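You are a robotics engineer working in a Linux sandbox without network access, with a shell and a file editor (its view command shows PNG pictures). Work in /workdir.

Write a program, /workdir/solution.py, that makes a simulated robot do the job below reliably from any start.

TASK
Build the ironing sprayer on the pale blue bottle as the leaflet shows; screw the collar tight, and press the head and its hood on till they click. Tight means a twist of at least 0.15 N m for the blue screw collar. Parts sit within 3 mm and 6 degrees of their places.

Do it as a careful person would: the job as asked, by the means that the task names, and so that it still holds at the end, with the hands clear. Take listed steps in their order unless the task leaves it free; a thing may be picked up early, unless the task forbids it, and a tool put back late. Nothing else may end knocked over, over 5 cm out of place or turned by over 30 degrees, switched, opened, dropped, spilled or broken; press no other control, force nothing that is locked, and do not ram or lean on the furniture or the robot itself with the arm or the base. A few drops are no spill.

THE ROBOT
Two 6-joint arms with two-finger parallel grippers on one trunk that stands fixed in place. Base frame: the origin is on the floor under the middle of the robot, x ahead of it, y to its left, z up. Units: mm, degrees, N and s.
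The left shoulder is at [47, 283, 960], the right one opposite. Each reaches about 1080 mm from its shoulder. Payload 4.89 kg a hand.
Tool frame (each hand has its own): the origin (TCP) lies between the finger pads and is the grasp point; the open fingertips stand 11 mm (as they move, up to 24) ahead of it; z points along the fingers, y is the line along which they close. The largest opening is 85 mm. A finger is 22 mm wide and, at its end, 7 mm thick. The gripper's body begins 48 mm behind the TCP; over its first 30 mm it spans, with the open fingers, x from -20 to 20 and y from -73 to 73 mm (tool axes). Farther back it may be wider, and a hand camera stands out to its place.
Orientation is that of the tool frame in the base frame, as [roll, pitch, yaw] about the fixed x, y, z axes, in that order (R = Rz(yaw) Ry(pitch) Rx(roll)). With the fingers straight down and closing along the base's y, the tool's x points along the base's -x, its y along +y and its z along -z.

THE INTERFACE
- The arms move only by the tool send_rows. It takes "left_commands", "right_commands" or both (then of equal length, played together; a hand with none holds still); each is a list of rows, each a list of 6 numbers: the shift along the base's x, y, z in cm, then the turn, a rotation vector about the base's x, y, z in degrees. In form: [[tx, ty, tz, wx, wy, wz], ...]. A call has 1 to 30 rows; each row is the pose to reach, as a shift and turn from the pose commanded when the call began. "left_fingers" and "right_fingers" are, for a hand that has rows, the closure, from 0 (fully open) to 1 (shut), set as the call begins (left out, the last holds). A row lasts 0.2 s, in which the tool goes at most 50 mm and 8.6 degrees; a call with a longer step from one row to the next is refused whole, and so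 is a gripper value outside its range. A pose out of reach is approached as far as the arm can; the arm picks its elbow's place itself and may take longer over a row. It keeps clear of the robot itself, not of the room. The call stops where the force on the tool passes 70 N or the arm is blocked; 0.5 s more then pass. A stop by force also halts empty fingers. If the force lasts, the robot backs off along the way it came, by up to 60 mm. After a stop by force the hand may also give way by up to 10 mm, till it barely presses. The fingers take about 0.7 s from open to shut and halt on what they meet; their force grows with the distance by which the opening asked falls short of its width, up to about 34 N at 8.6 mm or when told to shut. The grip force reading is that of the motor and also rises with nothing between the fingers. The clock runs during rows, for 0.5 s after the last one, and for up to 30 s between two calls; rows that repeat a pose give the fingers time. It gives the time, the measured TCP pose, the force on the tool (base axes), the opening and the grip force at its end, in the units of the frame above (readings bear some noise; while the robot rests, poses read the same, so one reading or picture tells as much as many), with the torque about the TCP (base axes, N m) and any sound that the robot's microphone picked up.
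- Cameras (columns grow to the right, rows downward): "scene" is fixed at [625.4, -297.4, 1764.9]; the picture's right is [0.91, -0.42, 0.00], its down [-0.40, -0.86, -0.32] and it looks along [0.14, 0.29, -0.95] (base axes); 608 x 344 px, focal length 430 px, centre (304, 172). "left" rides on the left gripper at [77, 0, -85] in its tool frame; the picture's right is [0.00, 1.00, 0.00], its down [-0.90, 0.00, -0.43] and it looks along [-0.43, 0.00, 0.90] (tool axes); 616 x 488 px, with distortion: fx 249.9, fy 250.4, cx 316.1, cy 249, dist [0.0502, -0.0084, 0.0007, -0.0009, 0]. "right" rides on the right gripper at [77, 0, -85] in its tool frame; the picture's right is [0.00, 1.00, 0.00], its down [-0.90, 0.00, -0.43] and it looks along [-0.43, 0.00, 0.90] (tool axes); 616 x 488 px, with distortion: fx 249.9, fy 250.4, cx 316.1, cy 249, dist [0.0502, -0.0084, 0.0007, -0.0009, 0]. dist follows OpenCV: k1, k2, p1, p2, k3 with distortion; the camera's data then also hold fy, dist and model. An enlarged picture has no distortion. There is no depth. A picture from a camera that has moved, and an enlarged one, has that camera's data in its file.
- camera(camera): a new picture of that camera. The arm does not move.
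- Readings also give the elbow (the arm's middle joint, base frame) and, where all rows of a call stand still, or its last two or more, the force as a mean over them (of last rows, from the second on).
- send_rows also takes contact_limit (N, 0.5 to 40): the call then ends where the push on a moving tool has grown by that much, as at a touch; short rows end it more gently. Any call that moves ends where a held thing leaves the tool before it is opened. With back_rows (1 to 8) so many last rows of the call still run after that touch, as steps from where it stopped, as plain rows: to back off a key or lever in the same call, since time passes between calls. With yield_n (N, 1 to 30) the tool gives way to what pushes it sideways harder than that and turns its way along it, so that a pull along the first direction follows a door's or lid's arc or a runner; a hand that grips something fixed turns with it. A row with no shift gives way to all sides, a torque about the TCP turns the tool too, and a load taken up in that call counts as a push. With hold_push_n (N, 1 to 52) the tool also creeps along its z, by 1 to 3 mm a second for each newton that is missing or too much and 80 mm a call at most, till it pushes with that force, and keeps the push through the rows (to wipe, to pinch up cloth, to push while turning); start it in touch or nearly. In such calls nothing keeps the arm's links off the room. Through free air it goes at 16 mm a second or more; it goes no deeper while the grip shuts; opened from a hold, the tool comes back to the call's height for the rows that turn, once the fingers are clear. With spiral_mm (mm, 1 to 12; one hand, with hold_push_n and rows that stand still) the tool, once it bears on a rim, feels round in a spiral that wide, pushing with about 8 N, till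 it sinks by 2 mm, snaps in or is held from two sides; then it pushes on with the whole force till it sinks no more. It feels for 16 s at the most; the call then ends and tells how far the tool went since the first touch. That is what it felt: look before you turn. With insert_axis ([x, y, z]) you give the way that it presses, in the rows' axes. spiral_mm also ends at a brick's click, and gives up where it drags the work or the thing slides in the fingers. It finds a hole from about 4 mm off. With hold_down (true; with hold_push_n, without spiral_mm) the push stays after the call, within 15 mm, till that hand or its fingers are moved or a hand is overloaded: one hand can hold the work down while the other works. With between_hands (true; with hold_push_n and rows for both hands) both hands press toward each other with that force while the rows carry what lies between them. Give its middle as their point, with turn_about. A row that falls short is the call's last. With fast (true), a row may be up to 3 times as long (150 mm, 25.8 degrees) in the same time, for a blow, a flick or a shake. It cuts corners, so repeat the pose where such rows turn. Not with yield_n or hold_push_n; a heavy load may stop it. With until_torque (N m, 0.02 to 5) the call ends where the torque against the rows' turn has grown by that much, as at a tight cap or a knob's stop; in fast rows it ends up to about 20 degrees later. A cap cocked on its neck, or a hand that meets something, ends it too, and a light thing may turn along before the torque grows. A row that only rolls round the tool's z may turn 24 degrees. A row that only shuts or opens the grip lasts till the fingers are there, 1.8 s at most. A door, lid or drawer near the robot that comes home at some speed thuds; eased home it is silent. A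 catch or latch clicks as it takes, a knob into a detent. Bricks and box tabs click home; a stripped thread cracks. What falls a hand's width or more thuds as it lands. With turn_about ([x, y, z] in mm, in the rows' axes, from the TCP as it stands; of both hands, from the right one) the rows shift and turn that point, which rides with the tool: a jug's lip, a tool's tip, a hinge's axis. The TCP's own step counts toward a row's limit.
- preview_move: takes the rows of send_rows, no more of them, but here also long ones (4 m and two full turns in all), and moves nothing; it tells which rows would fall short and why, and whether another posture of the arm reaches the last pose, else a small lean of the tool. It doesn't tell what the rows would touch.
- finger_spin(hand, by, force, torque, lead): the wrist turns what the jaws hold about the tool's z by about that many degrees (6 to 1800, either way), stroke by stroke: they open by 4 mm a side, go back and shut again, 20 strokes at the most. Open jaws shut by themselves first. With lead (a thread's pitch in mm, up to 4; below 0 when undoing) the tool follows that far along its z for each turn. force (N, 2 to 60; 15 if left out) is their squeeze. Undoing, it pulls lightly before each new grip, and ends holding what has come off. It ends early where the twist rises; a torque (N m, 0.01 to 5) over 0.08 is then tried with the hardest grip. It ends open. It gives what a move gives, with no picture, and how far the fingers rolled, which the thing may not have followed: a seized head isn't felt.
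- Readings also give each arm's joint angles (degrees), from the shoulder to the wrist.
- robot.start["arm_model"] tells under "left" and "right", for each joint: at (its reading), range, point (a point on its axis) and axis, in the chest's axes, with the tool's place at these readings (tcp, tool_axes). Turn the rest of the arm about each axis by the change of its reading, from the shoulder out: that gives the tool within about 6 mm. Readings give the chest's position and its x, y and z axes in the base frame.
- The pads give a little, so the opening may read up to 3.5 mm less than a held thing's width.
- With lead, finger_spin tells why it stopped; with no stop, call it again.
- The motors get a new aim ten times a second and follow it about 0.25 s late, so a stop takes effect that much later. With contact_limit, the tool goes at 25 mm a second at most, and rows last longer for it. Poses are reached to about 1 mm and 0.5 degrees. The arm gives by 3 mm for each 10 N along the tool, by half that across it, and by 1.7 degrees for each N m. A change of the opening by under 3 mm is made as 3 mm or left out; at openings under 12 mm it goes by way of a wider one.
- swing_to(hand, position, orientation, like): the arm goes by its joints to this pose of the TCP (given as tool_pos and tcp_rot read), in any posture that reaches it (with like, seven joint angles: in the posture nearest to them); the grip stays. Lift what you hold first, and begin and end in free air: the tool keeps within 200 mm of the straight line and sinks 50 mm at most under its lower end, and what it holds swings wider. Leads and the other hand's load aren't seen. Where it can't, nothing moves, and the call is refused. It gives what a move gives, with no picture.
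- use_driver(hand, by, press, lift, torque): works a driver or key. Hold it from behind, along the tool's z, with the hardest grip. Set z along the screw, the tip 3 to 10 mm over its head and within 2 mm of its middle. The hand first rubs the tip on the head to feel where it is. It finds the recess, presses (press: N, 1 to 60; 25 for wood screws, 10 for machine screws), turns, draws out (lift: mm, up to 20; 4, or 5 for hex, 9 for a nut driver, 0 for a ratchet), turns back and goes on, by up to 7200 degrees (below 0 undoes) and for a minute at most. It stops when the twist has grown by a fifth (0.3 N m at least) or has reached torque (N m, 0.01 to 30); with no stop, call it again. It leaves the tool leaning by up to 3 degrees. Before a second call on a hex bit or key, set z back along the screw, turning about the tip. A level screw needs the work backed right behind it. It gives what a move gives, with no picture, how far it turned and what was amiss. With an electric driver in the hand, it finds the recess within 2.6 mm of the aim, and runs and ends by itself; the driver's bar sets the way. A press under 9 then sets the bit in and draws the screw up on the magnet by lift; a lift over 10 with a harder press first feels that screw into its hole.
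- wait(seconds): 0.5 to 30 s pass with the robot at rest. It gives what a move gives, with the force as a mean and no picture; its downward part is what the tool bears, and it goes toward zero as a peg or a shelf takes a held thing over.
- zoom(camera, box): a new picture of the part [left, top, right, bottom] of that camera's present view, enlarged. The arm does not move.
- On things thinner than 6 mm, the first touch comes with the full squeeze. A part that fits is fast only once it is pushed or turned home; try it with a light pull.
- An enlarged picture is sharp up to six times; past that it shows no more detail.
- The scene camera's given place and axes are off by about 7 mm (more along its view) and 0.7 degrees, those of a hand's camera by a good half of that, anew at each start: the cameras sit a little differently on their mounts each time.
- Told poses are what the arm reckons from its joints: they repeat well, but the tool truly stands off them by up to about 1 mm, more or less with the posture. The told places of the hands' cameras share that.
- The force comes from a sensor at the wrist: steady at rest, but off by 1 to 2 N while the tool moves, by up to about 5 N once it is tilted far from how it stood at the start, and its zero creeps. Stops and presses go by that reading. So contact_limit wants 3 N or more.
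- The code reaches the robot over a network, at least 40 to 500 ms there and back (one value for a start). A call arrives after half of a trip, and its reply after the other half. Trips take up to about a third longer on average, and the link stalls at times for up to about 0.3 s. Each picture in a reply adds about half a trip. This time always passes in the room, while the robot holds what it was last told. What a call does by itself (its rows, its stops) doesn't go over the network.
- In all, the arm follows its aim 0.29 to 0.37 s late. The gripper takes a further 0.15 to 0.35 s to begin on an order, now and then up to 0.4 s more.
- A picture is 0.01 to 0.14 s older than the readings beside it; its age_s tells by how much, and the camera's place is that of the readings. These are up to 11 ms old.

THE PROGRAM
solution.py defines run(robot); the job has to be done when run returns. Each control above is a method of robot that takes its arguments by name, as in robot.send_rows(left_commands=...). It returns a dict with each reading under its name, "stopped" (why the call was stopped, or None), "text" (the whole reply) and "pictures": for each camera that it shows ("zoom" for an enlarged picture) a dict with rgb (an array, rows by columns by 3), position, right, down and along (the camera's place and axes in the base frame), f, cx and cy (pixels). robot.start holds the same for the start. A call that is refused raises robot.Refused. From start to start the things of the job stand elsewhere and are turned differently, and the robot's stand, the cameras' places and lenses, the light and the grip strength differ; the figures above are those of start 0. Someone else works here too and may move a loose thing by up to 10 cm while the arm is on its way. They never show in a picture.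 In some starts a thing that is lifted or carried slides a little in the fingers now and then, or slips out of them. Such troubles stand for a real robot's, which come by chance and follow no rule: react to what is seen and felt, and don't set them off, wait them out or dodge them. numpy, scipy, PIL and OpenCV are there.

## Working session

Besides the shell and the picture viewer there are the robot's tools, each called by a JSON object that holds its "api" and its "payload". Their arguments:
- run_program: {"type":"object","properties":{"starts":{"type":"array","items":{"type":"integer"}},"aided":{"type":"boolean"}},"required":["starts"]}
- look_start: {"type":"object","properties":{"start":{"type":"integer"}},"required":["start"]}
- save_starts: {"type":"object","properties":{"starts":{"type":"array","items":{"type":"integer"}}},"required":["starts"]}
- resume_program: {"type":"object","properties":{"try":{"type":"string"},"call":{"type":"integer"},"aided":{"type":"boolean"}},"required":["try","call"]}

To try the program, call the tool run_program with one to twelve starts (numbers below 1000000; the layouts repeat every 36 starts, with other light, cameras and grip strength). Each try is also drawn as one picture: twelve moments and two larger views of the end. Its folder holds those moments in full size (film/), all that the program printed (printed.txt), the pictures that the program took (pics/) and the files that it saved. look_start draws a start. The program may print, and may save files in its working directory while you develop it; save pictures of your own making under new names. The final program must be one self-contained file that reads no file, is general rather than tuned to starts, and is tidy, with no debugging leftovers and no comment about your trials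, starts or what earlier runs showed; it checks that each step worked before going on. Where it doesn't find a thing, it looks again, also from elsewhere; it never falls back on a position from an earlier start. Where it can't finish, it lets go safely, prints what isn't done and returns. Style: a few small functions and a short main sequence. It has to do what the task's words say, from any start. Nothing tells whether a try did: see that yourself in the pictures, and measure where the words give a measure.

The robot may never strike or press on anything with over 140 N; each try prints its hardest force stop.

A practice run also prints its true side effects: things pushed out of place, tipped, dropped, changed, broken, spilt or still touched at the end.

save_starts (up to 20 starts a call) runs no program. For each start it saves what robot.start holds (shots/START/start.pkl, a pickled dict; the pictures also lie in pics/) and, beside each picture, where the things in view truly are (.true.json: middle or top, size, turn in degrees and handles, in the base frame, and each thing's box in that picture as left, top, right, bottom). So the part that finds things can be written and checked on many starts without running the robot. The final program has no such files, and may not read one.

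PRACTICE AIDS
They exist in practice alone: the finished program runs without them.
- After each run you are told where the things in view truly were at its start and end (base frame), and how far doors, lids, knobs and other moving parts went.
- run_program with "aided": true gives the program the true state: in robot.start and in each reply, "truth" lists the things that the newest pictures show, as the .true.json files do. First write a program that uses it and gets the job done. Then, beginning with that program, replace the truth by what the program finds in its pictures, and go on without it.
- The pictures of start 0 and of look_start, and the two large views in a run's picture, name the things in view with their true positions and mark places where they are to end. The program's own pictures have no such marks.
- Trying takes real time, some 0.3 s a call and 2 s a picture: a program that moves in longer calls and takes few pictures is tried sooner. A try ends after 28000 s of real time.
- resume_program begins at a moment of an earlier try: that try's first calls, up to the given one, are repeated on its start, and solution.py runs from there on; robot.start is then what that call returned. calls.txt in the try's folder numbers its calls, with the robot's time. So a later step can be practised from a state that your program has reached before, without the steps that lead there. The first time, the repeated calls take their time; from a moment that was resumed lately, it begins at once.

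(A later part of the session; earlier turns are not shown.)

```bash
cd /workdir; d=$(ls -d runs/* | tail -1); echo $d; cut -c1-170 $d/log.txt | head -120
```

```text
runs/034_start29
== slide_on trigger c0 1032s
  heading 71.0
  HEAD c6 [0.27 0.78 0.45] nod=-0.7 roll=-0.8 yaw=74.2 slack {} [0.88, 0.88, 0.88]
   T blue trigger [925.0, -119.0, 806.0] -90.0 0 [779.0, 834.0]
   T red spray nozzle [925.0, -205.0, 784.0] -90.0 0 [776.0, 792.0]
   T white spray head [938.0, 11.0, 927.0] -106.0 1 [913.0, 941.0]
   T blue head hood [881.0, -218.0, 773.0] 96.0 0 [762.0, 785.0]
   T pale blue sprayer bottle [935.0, 0.0, 824.0] -91.0 0 [762.0, 887.0]
  survey 1 right c9 trigger:1.20x1 nozzle:1.36x1 hood:0.93x6[-55, -219]
  take trigger right [0] w=16.0 yaw=-90 lean=45 room=8
  f002_grp take c12: [ 924.51 -124.08  825.95] d=[ 0.15 -0.44  0.  ] up=[0. 0.] yaw=90.1 s=0.83
  HEAD c26 [0.28 0.64 0.73] nod=-0.6 roll=-2.1 yaw=74.2 slack {} [0.82, 0.81, 0.8]
  f004_grp measure_held c28: d=[-0.83  0.19  0.25] r=[0.35 0.75 0.05] s=0.84
  offset [-65.42  -1.86  60.78]
  lean 0.09
  HEAD c32 [0.43 0.49 0.62] nod=-0.5 roll=-1.7 yaw=73.8 slack {} [0.82, 0.83, 0.83]
  f006_grp measure_held c34: d=[ 0.39 -0.03 -0.11] r=[ 0.1  -0.34 -0.2 ] s=0.85
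  offset [31.52  0.84  0.15]
  lean 0.17
  HEAD c41 [0.23 0.2  0.63] nod=-0.9 roll=-1.8 yaw=73.5 slack {} [0.9, 0.9, 0.9]
  f008_grp measure_held c43: d=[-0.27  0.36  0.44] r=[-0.16  0.08 -0.4 ] s=0.78
  offset [21.08 -0.54 -0.38]
  lean 0.1
  HEAD c47 [ 0.11 -0.03  0.59] nod=-2.1 roll=-2.1 yaw=73.3 slack {} [0.88, 0.89, 0.89]
  f010_grp measure_held c49: d=[-0.02 -0.03  0.04] r=[-0.11  0.28 -0.16] s=0.86
  offset [ 9.55 -0.16 -0.35]
  lean -0.64
  HEAD c54 [-0.42 -0.43  1.14] nod=-3.4 roll=-1.5 yaw=73.0 slack {} [0.9, 0.89, 0.91]
  f012_grp measure_held c56: d=[ 0.2   0.13 -0.24] r=[0.23 0.02 0.09] s=0.85
  offset [ 0.16 -0.7  -0.45]
== slide_on nozzle c58 1189s
  heading 71.0
  HEAD c64 [1.58 2.53 1.33] nod=1.5 roll=-1.6 yaw=73.5 slack {'trigger': -0.0} [0.49, 0.77, 0.83, 0.77, 0.8]
   T blue trigger [943.0, 26.0, 911.0] -107.0 2 [883.0, 939.0]
   T red spray nozzle [925.0, -205.0, 784.0] -90.0 0 [776.0, 792.0]
   T white spray head [938.0, 13.0, 926.0] -107.0 2 [912.0, 941.0]
   T blue head hood [881.0, -218.0, 773.0] 96.0 0 [762.0, 785.0]
   T pale blue sprayer bottle [935.0, 0.0, 824.0] -91.0 0 [762.0, 887.0]
  survey 2 right c67 nozzle:1.41x1 hood:0.92x6[-55, -219]
  take nozzle right [0] w=16.0 yaw=-90 lean=45 room=5
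  f014_NOZZLE take c70: [ 924.46 -214.58  784.45] d=[ 0.18 -0.04  0.  ] up=[0. 0.] yaw=90.0 s=0.95
  HEAD c81 [-0.54  2.16  1.24] nod=1.4 roll=-1.0 yaw=73.6 slack {'trigger': 0.0} [0.86, 0.86, 0.86, 0.87]
  f016_grp measure_held c83: d=[ 0.29 -0.24 -0.23] r=[-0.06  0.22 -0.13] s=0.85
  offset [-63.45  -0.34  35.05]
  lean 0.32
  HEAD c87 [0.47 1.77 0.87] nod=1.5 roll=-1.3 yaw=73.3 slack {'trigger': -0.2} [0.85, 0.9, 0.84, 0.83]
  f018_grp measure_held c89: d=[-0.26  0.29  0.42] r=[ 0.21  1.74 -0.21] s=0.86
  offset [21.58  0.72 -0.28]
  lean 0.24
  HEAD c96 [0.82 1.5  0.77] nod=1.5 roll=-1.7 yaw=72.8 slack {'trigger': -0.1} [0.78, 0.91, 0.82, 0.79]
  f020_grp measure_held c98: d=[-0.28  0.34  0.42] r=[ 0.05 -0.24 -0.06] s=0.87
  offset [10.8  -0.17  0.3 ]
  lean 0.36
  HEAD c102 [-1.1   0.38  1.77] nod=2.6 roll=-2.0 yaw=73.0 slack {'trigger': 0.0} [0.84, 0.89, 0.85, 0.86]
  f022_grp measure_held c104: d=[ 0.41  0.14 -0.57] r=[ 0.07  0.36 -0.09] s=0.99
  offset [ 0.32 -2.15 -0.13]
== press_hood hood c106 1336s
  heading 71.0
  HEAD c112 [0.96 1.66 1.14] nod=6.6 roll=-0.9 yaw=71.8 slack {'trigger': 0.2, 'nozzle': 1.8} [0.61, 0.42, 0.64, 0.37, 0.41, 0.39, 0.58, 0.38, 0.48, 0.32, 0.83, 0.91, 0.7
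   T blue trigger [943.0, 26.0, 909.0] -107.0 6 [880.0, 937.0]
   T red spray nozzle [947.0, 39.0, 927.0] -107.0 7 [918.0, 936.0]
   T white spray head [939.0, 13.0, 926.0] -108.0 6 [909.0, 943.0]
   T blue head hood [881.0, -218.0, 773.0] 96.0 0 [762.0, 785.0]
   T pale blue sprayer bottle [935.0, 0.0, 824.0] -90.0 0 [762.0, 887.0]
== handle_head c112 1357s
!! handle_head c112: the head is out of reach
!! press_hood c112: the head is out of reach
== stand_back c112 1357s
== press_hood hood c118 1374s
  heading 71.0
  HEAD c123 [0.92 1.66 0.61] nod=6.7 roll=-1.0 yaw=71.7 slack {'trigger': 0.3, 'nozzle': 1.9} [0.82, 0.85, 0.78, 0.92, 0.82]
   T blue trigger [943.0, 26.0, 909.0] -107.0 6 [880.0, 937.0]
   T red spray nozzle [947.0, 39.0, 927.0] -107.0 7 [918.0, 936.0]
   T white spray head [939.0, 13.0, 926.0] -108.0 6 [909.0, 943.0]
   T blue head hood [881.0, -218.0, 773.0] 96.0 0 [762.0, 785.0]
   T pale blue sprayer bottle [935.0, 0.0, 824.0] -90.0 0 [762.0, 887.0]
== handle_head c123 1386s
!! handle_head c123: the head is out of reach
!! press_hood c123: the head is out of reach
== stand_back c123 1386s
== press_hood hood c129 1399s
  heading 71.0
  HEAD c134 [0.94 1.67 1.09] nod=6.6 roll=-1.0 yaw=71.8 slack {'trigger': 0.2, 'nozzle': 1.8} [0.84, 0.89, 0.79, 0.92, 0.83]
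   T blue trigger [943.0, 26.0, 909.0] -107.0 6 [880.0, 937.0]
   T red spray nozzle [947.0, 39.0, 927.0] -107.0 7 [918.0, 936.0]
   T white spray head [939.0, 13.0, 926.0] -108.0 6 [909.0, 943.0]
   T blue head hood [881.0, -218.0, 773.0] 96.0 0 [762.0, 785.0]
   T pale blue sprayer bottle [935.0, 0.0, 824.0] -90.0 0 [762.0, 887.0]
== handle_head c134 1412s
!! handle_head c134: the head is out of reach
!! press_hood c134: the head is out of reach
== stand_back c134 1412s
== press_hood hood c140 1424s
  heading 71.0
  HEAD c145 [0.89 1.91 0.79] nod=6.5 roll=-0.9 yaw=71.9 slack {'trigger': -0.1, 'nozzle': 1.8} [0.84, 0.91, 0.76, 0.93, 0.82]
   T blue trigger [943.0, 26.0, 909.0] -107.0 6 [880.0, 937.0]
   T red spray nozzle [947.0, 39.0, 927.0] -107.0 7 [918.0, 936.0]
   T white spray head [939.0, 13.0, 926.0] -108.0 6 [909.0, 943.0]
   T blue head hood [881.0, -218.0, 773.0] 96.0 0 [762.0, 785.0]
   T pale blue sprayer bottle [935.0, 0.0, 824.0] -90.0 0 [762.0, 887.0]
== handle_head c145 1439s
!! handle_head c145: the head is out of reach
!! press_hood c145: the head is out of reach
== stand_back c145 1439s
== press_hood hood c151 1454s
  heading 71.0
  HEAD c156 [0.74 1.56 0.85] nod=6.6 roll=-1.0 yaw=71.8 slack {'trigger': 0.1, 'nozzle': 1.8} [0.84, 0.91, 0.81, 0.93, 0.85]
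   T blue trigger [943.0, 26.0, 909.0] -107.0 6 [880.0, 937.0]
   T red spray nozzle [947.0, 39.0, 927.0] -107.0 7 [918.0, 936.0]
   T white spray head [939.0, 13.0, 926.0] -108.0 6 [909.0, 943.0]
   T blue head hood [881.0, -218.0, 773.0] 96.0 0 [762.0, 785.0]
   T pale blue sprayer bottle [935.0, 0.0, 824.0] -90.0 0 [762.0, 887.0]
== handle_head c156 1466s
!! handle_head c156: the head is out of reach
!! press_hood c156: the head is out of reach
== stand_back c156 1466s
== press_hood hood c162 1479s
  heading 71.0
  HEAD c167 [0.63 2.12 1.  ] nod=6.6 roll=-1.0 yaw=71.8 slack {'trigger': 0.2, 'nozzle': 1.8} [0.85, 0.91, 0.8, 0.91, 0.84]
   T blue trigger [943.0, 26.0, 909.0] -107.0 6 [880.0, 937.0]
```

```bash
cd /workdir && ls && cat mk.sh res.sh && wc -l dev/a.py dev/b.py dev/dbg.py && cat dev/a.py
```

```text
__pycache__
dev
lay.py
mk.sh
pics
res.sh
runs
shots
solution.py
start0
#!/bin/sh
cd /workdir && cat dev/a.py dev/b.py dev/dbg.py "$@" > solution.py && cat dev/a.py dev/b.py > dev/main.py && python -m py_compile solution.py
#!/bin/sh
# res.sh run call extra.py : solution that resumes with the state saved last before that call
cd /workdir
f=$(ls runs/$1/state*.txt | awk -v c=$2 '{n=substr($0,length($0)-7,4)+0; if(n<=c) l=$0} END{print l}')
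{ echo; echo "STATE=$(cat $f)"; echo "OFFSET[0]=$2"; echo "def _run(robot): go_on(restore(robot,STATE))"; cat $3; } > /tmp/extra.py
./mk.sh /tmp/extra.py && echo $f
  344 dev/a.py
  973 dev/b.py
  121 dev/dbg.py
 1438 total
"""Build the ironing sprayer. Lengths are in mm, angles in degrees, poses are 4 x 4 matrices."""
from collections import Counter, namedtuple
from functools import lru_cache
from itertools import product

import cv2
import numpy as np
from scipy.ndimage import map_coordinates
from scipy.optimize import least_squares
from scipy.spatial import ConvexHull
from scipy.spatial.transform import Rotation


class Trouble(Exception):
    """A step did not come out as it should."""


# ---------------------------------------------------------------- poses

def pose(position=(0, 0, 0), rotation=None):
    result = np.eye(4)
    result[:3, 3] = position
    if rotation is not None:
        result[:3, :3] = rotation
    return result


def turn(vector):
    return Rotation.from_rotvec(vector, degrees=True).as_matrix()


def turn_vector(rotation):
    return Rotation.from_matrix(rotation).as_rotvec(degrees=True)


def spin(yaw):
    return turn([0, 0, yaw])


def tipped(pitch, roll=0.0):
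    return pose(rotation=turn([roll, pitch, 0]))


def attitude(yaw, lean=0.0):
    """Fingers down; a positive lean swings the camera up over the fingertips."""
    return spin(yaw) @ turn([0, lean, 0]) @ np.diag([-1.0, 1.0, -1.0])


def apply(frame, points):
    return np.asarray(points, float) @ frame[:3, :3].T + frame[:3, 3]


def shifted(frame, shift):
    return pose(frame[:3, 3] + shift, frame[:3, :3])


def raised(frame, height):
    return shifted(frame, [0, 0, height])


def nudged(frame, change):
    """The frame shifted by change[:3] and turned about its origin by change[3:]."""
    return pose(frame[:3, 3] + change[:3], turn(change[3:]) @ frame[:3, :3])


def wrap(angle):
    return (angle + 180) % 360 - 180


def heading(vector):
    return np.degrees(np.arctan2(vector[1], vector[0]))


def tilt(frame):
    return np.degrees(np.arccos(np.clip(frame[2, 2], -1, 1)))


inv = np.linalg.inv
norm = np.linalg.norm


# ---------------------------------------------------------------- shapes

def line(start, end, spacing=0.8):
    start, end = np.array(start, float), np.array(end, float)
    count = int(np.clip(norm(end - start) / spacing, 2, 40))
    points = start + np.outer((np.arange(count) + 0.5) / count, end - start)
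    return np.c_[points, np.tile((end - start) / norm(end - start), (count, 1))]


def ring(radius, height):
    a = np.linspace(0, 2 * np.pi, int(30 + 4 * radius), endpoint=False)
    return np.c_[radius * np.cos(a), radius * np.sin(a), height + 0 * a, -np.sin(a), np.cos(a), 0 * a]


class Lathe:
    """A round body: rows of (height, inner radius, outer radius), and its edges worth fitting."""

    def __init__(self, rows, rings, walls=()):
        self.rows, self.walls = np.array(rows, float), walls
        self.rings = [ring(*each) for each in rings]

    def edges(self, eye):
        sides = []
        for radius, low, high in self.walls:
            if norm(eye[:2]) > max(3 * radius, 0.3 * abs(eye[2])):
                for sign in (1, -1):
                    x, y, _ = spin(heading(eye) + sign * np.degrees(np.arccos(radius / norm(eye[:2]))))[:, 0] * radius
                    sides.append(line([x, y, low], [x, y, high]))
        return np.vstack(self.rings + sides)

    def holds(self, points):
        radius, z = norm(points[..., :2], axis=-1), points[..., 2]
        heights, inner, outer = self.rows.T
        return ((z > heights[0]) & (z < heights[-1] - 0.1)
                & (radius > np.interp(z, heights, inner) + 0.1) & (radius < np.interp(z, heights, outer) - 0.1))


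class Ball:
    def __init__(self, radius):
        self.radius = radius

    def edges(self, eye):
        facing = Rotation.align_vectors([eye - [0, 0, self.radius]], [[0, 0, 1]])[0].as_matrix()
        outline = ring(self.radius, 0)
        return np.c_[outline[:, :3] @ facing.T + [0, 0, self.radius], outline[:, 3:] @ facing.T]

    def holds(self, points):
        return norm(points - [0, 0, self.radius], axis=-1) < self.radius - 0.2


class Hull:
    """A convex body along x: rows of (x, bottom, top, half width), grown all round by its edges' radius."""

    def __init__(self, rows, radius=0.0):
        corners = np.array([[x, side * half, z] for x, low, high, half in rows for side in (1, -1) for z in (low, high)])
        rounding = np.array([turn([0, up, 0])[:, 0] @ spin(yaw) for up in range(-90, 91, 30) for yaw in range(0, 360, 30)])
        hull = ConvexHull((corners[:, None] + radius * rounding).reshape(-1, 3) if radius else corners)
        self.faces, self.low, self.high = np.unique(hull.equations.round(6), axis=0), hull.min_bound, hull.max_bound
        ridges = [(hull.points[np.delete(hull.simplices[face], k)], hull.equations[[face, beside]])
                  for face, others in enumerate(hull.neighbors) for k, beside in enumerate(others) if face < beside]
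        self.ridges = [(line(*ends), faces) for ends, faces in ridges if norm(ends[0] - ends[1]) > 2.5]

    def edges(self, eye):
        return np.vstack([points for points, faces in self.ridges if np.prod(faces @ [*eye, 1]) < 0])

    def holds(self, points):
        inside = ((points > self.low) & (points < self.high)).all(axis=-1)
        near = points[inside]
        inside[inside] = np.all([near @ face[:3] + face[3] < -0.1 for face in self.faces], axis=0)
        return inside


class Marks:
    """Lines on a body's flat face, which looks along z."""

    def __init__(self, *lines):
        self.lines = np.vstack(lines)

    def edges(self, eye):
        return self.lines if eye[2] > 0.2 * norm(eye) else self.lines[:0]

    def holds(self, points):
        return np.zeros(points.shape[:-1], bool)


class Group:
    """Shapes fixed to each other, each with its pose in the group."""

    def __init__(self, *members):
        self.members = [member if isinstance(member, tuple) else (member, pose()) for member in members]

    def edges(self, eye):
        found = [(shape.edges(apply(inv(place), eye)), place) for shape, place in self.members]
        return np.vstack([np.c_[apply(place, e[:, :3]), e[:, 3:] @ place[:3, :3].T] for e, place in found])

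    def holds(self, points):
        return np.any([shape.holds(apply(inv(place), points)) for shape, place in self.members], axis=0)


def block(x0, x1, half, z0, z1, radius=0.0):
    return Hull([(x, z0 + radius, z1 - radius, half - radius) for x in (x0 + radius, x1 - radius)], radius)


NECK = Lathe([(-22, 11.5, 13.85), (0, 11.5, 13.85)], [(11.5, 0), (13.85, 0)])
SEAL = Lathe([(0, 9.3, 11.2), (6, 9.3, 11.2), (6.1, 9.3, 13.9), (8, 9.3, 13.9), (8.5, 9.8, 13.9), (9, 10.3, 13.4)],
             [(13.9, 8.5), (13.9, 6.3), (10.3, 9), (11.2, 0)], [(11.2, 0, 6)])
BARREL = Lathe([(0, 3.4, 8.5), (3, 7, 9), (49, 7, 9), (49.1, 7, 13.9), (50.8, 7, 13.9), (51.5, 7.7, 13.9), (52, 8.2, 13.4)],
               [(13.9, 51.5), (13.9, 49.4), (8.2, 52), (7, 50.8), (8.5, 0)], [(9, 4, 48)])
TUBE = Lathe([(0, -1, 2.9), (72.4, -1, 2.9), (73.2, -1, 6.55), (78, 3, 6.55), (79.4, 4, 6.55), (80, 4.5, 6)],
             [(6.55, 79.4), (6.55, 73.3), (4.5, 80), (3.05, 78)], [(2.9, 3, 72), (6.55, 73.5, 79)])
BALL = Ball(4.3)
SPRING = Lathe([(0, 5.3, 6.3), (24, 5.3, 6.3)], [(6.3, 23.3), (5.3, 0.7), (6.3, 0.5)], [(6.3, 0, 24)])
PISTON = Lathe([(0, -1, 5.5), (2, -1, 6.7), (9, -1, 6.7), (9.1, -1, 3.6), (43, -1, 3.6), (46, -1, 2.3)],
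               [(6.7, 8.8), (6.7, 2), (2.3, 46), (3.6, 43)], [(3.6, 9, 43), (6.7, 2, 9)])
BUSH = Lathe([(0, 3.9, 6.6), (5, 3.9, 6.6), (5.1, 3.9, 13.9), (7.5, 3.9, 13.9), (8, 4.1, 13.4)],
             [(13.9, 7.5), (13.9, 5.2), (4, 7.9)], [(6.6, 1, 5)])
COLLAR = Lathe([(0, 15, 17.9), (18.5, 15, 17.9), (18.6, 4.9, 17.5), (21, 4.9, 17.5), (21.5, 4.9, 17)],
               [(17.5, 21), (4.9, 21.5), (17.8, 0)], [(17.9, 0, 18)])
NOSE = Hull([(16, 14.5, 21.5, 3.5), (39.7, 14.5, 21.5, 3.5), (41.8, 15.5, 20.5, 2.5)])
HEAD = Group(block(-20, 16, 9, 9, 27, 2), NOSE, Lathe([(0, -1, 9), (9, -1, 9)], [(9, 0.4)], [(9, 0.5, 8.5)]))
BLADE = [(8, -4.8, 5, 7), (17.5, -3.4, 3.6, 7), (28.5, -1, 4.6, 6.8), (38.5, 3.2, 8.2, 6.6), (46.3, 9.7, 13.4, 6.4)]
TRIGGER = Group(block(-5, 5, 8, -8, 8), *[(Hull(rows), tipped(90)) for rows in zip(BLADE, BLADE[1:])])
SOCKET = Marks(*[line(spin(yaw) @ [half, -half, 0], spin(yaw) @ [half, half, 0], 0.5) for yaw in range(0, 360, 90) for half in (3.7, 4.85)])
NOZZLE = Group(block(0, 18.8, 8, -8, 8), (SOCKET, tipped(-90)), (Marks(ring(3.6, 19.3)), tipped(90)))
HOOD = Hull([(-19.5, 5.9, 15.4, 10.5), (-15.6, 2, 19.8, 10.5), (0.6, 2, 21.4, 10.5), (17.6, 2, 19.7, 10.5)], 2)


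# ---------------------------------------------------------------- seeing

CAMERA = pose([76.7, 0, -84.8], np.array([[0, 1, 0], [-0.9039, 0, -0.4278], [-0.4278, 0, 0.9039]]).T)


def fingertip(width):
    """How far the fingertips stand ahead of the TCP at this opening."""
    return np.sqrt(57.5 ** 2 - (width / 2 - 5.5) ** 2) - 33


def finger_shape(width):
    """The fingers and their links, as far as they hide things from a camera (tool frame)."""
    tip = fingertip(width)
    boxes = [(11.3, -0.3, 7.5, tip - 38, tip + 0.3), (8, 7, 14, tip - 38, tip - 3), (20, -3, 30, tip - 90, tip - 33),
             (20, -width / 2, 0, -90, -48)]
    return Group(*[(block(-x, x, (far - near) / 2, low, high), pose([0, side * (width + near + far) / 2, 0]))
                   for x, near, far, low, high in boxes for side in (1, -1)])


class View:
    """An enlarged (so undistorted) picture with the pose of its camera."""

    def __init__(self, picture, tool, camera, screens):
        self.rgb, self.tool, self.camera, self.screens = picture["rgb"], tool, camera, screens
        self.focal, self.centre = picture["f"], np.array([picture["cx"], picture["cy"]]) - 0.5
        self.image = cv2.GaussianBlur(np.log(self.rgb + np.float32(20)), (0, 0), 1.3)
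        self.slope = np.stack(np.gradient(self.image, axis=(1, 0)), axis=-1)
        self.grain = max(float(np.median(norm(self.slope[::4, ::4, :, 0], axis=-1))), 0.002)

    @property
    def eye(self):
        return self.camera[:3, 3]

    def project(self, points):
        seen = apply(inv(self.camera), points)
        return self.centre + self.focal * seen[..., :2] / seen[..., 2:]

    def point(self, pixel, height):
        """Where the ray through a pixel meets the level plane at this height."""
        pixel = (np.asarray(pixel, float) - self.centre) / self.focal
        ray = np.concatenate([pixel, np.ones_like(pixel[..., :1])], axis=-1) @ self.camera[:3, :3].T
        return self.eye + ray * (height - self.eye[2]) / ray[..., 2:]

    def scale(self, point):
        return self.focal / apply(inv(self.camera), point)[2]

    def outline(self, shape, place, screens=()):
        """The shape's unhidden edge points (its own frame), their pixels and their normals in the picture."""
        edges = shape.edges(apply(inv(place), self.eye))
        points = apply(place, edges[:, :3])
        toward = (self.eye - points) / norm(self.eye - points, axis=1, keepdims=True)
        rays = points[:, None] + toward[:, None] * np.geomspace(0.5, 90, 45)[:, None]
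        keep = np.ones(len(points), bool)
        for body, where in [(shape, place), *self.screens, *screens]:
            keep &= ~body.holds(apply(inv(where), rays)).any(axis=1)
        pixels = self.project(points)
        along = self.project(points + 0.01 * edges[:, 3:] @ place[:3, :3].T) - pixels
        keep &= norm(along, axis=1) > 0.002 * self.scale(place[:3, 3])
        normals = along[:, ::-1] * [1, -1] / (norm(along, axis=1, keepdims=True) + 1e-12)
        return edges[keep, :3], pixels[keep], normals[keep]

    def support(self, pixels, normals, shifts):
        """For each shift of an outline: how much of it then lies on edges of the picture."""
        codes, back = np.unique(np.rint(shifts / 2) @ [1, 1j], return_inverse=True)
        every = len(pixels) // 150 + 1
        spots = np.rint(pixels[::every] + 2 * np.c_[codes.real, codes.imag][:, None]).astype(int)
        spots = np.clip(spots, 0, np.array(self.rgb.shape[1::-1]) - 1)
        across = norm(np.einsum("spck,pk->spc", self.slope[spots[..., 1], spots[..., 0]], normals[::every]), axis=-1)
        return every * (across / (across + 8 * self.grain)).sum(axis=1)[back]

    def nearest_edges(self, pixels, normals, span):
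        """For each outline point: the offset of the clearest edge near it, and how much to trust that edge."""
        steps = np.arange(-np.ceil(span) - 1, np.ceil(span) + 1.1, 0.5)
        spots = pixels[:, None] + steps[:, None] * normals[:, None]
        colours = np.stack([map_coordinates(self.image[..., c], [spots[..., 1], spots[..., 0]], order=1, mode="nearest")
                            for c in range(3)], axis=-1)
        slope, steps = norm(colours[:, 2:] - colours[:, :-2], axis=-1), steps[1:-1]
        before, peak, after = slope[:, :-2], slope[:, 1:-1], slope[:, 2:]
        merit = (peak >= before) * (peak >= after) * peak * np.exp(-0.5 * (steps[1:-1] / span) ** 2)
        at = np.arange(len(pixels)), merit.argmax(axis=1)
        fine = 0.25 * (before - after)[at] / ((before - 2 * peak + after)[at] - 1e-9)
        trust = np.clip((peak[at] / self.grain - 2) / 4, 0, 1) * (merit[at] > 0)
        return steps[1:-1][at[1]] + np.clip(fine, -0.5, 0.5), trust


def matches(shape, place, view, span, screens=()):
    """Edge points of the shape with the picture's edges that they belong to; span is in mm."""
    points, pixels, normals = view.outline(shape, place, screens)
    offsets, trust = view.nearest_edges(pixels, normals, max(2.0, span * view.scale(place[:3, 3])))
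    return points, pixels + offsets[:, None] * normals, normals, trust


def misfit(place, view, match):
    points, found, normals, trust = match
    return ((view.project(apply(place, points)) - found) * normals).sum(axis=1) * trust


def best_shift(shape, views, place, ranges, screens):
    """The shift, within the columns of `ranges` either way, that lays the shape best on the pictures' edges."""
    step = 2.5 / max(view.scale(place[:3, 3]) for view in views)
    counts = np.minimum(norm(ranges, axis=0) // step, 40)
    grid = np.stack(np.meshgrid(*[np.arange(-n, n + 1) / max(n, 1) for n in counts]), axis=-1).reshape(-1, 3)
    shifts, support = grid @ ranges.T, np.zeros(len(grid))
    for view in views:
        points, pixels, normals = view.outline(shape, place, screens)
        if len(points):
            middle = apply(place, points.mean(axis=0))
            support += view.support(pixels, normals, view.project(middle + shifts) - view.project(middle))
    return shifts[np.argmax((support + 1) * (1 - 0.05 * norm(grid, axis=1) ** 2))]


def fit(shape, views, place, give, reach=0.0, screens=(), axes=np.eye(3)):
    """Fit a shape to one or two pictures. give: the doubt along and about the axes. Returns the pose and a score from 0 to 1.
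    Two cameras never quite agree across their lines of sight; there the first one is believed."""
    basis = np.kron(np.eye(2), axes) * give
    if reach:
        place = shifted(place, best_shift(shape, views, place, basis[:3, :3] * reach / max(give[:3]), screens))
    basis = basis[:, np.flatnonzero(give)]
    skew = np.cross(views[0].eye - place[:3, 3], views[-1].eye - place[:3, 3])
    skew /= norm(skew) + 1
    values = np.zeros(basis.shape[1] + 1)

    def places(v):
        return [nudged(shifted(place, k * v[-1] * skew), basis @ v[:-1]) for k in range(len(views))]

    for span in (0.9, 0.5, 0.3, 0.2):
        found = [matches(shape, each, view, span, screens) for each, view in zip(places(values), views)]

        def residuals(v):
            errors = np.concatenate([misfit(*each) for each in zip(places(v), views, found)])
            return np.r_[errors / (1 + (errors / (5 * span)) ** 2) ** 0.4, 3 * v]

        values = least_squares(residuals, values, method="lm", max_nfev=60).x
    good = [match[3] * (abs(misfit(each, view, match)) < max(1.2, 0.25 * view.scale(place[:3, 3])))
            for each, view, match in zip(places(values), views, found)]
    return places(values)[0], float(sum(map(np.sum, good)) / max(sum(map(len, good)), 20))
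```

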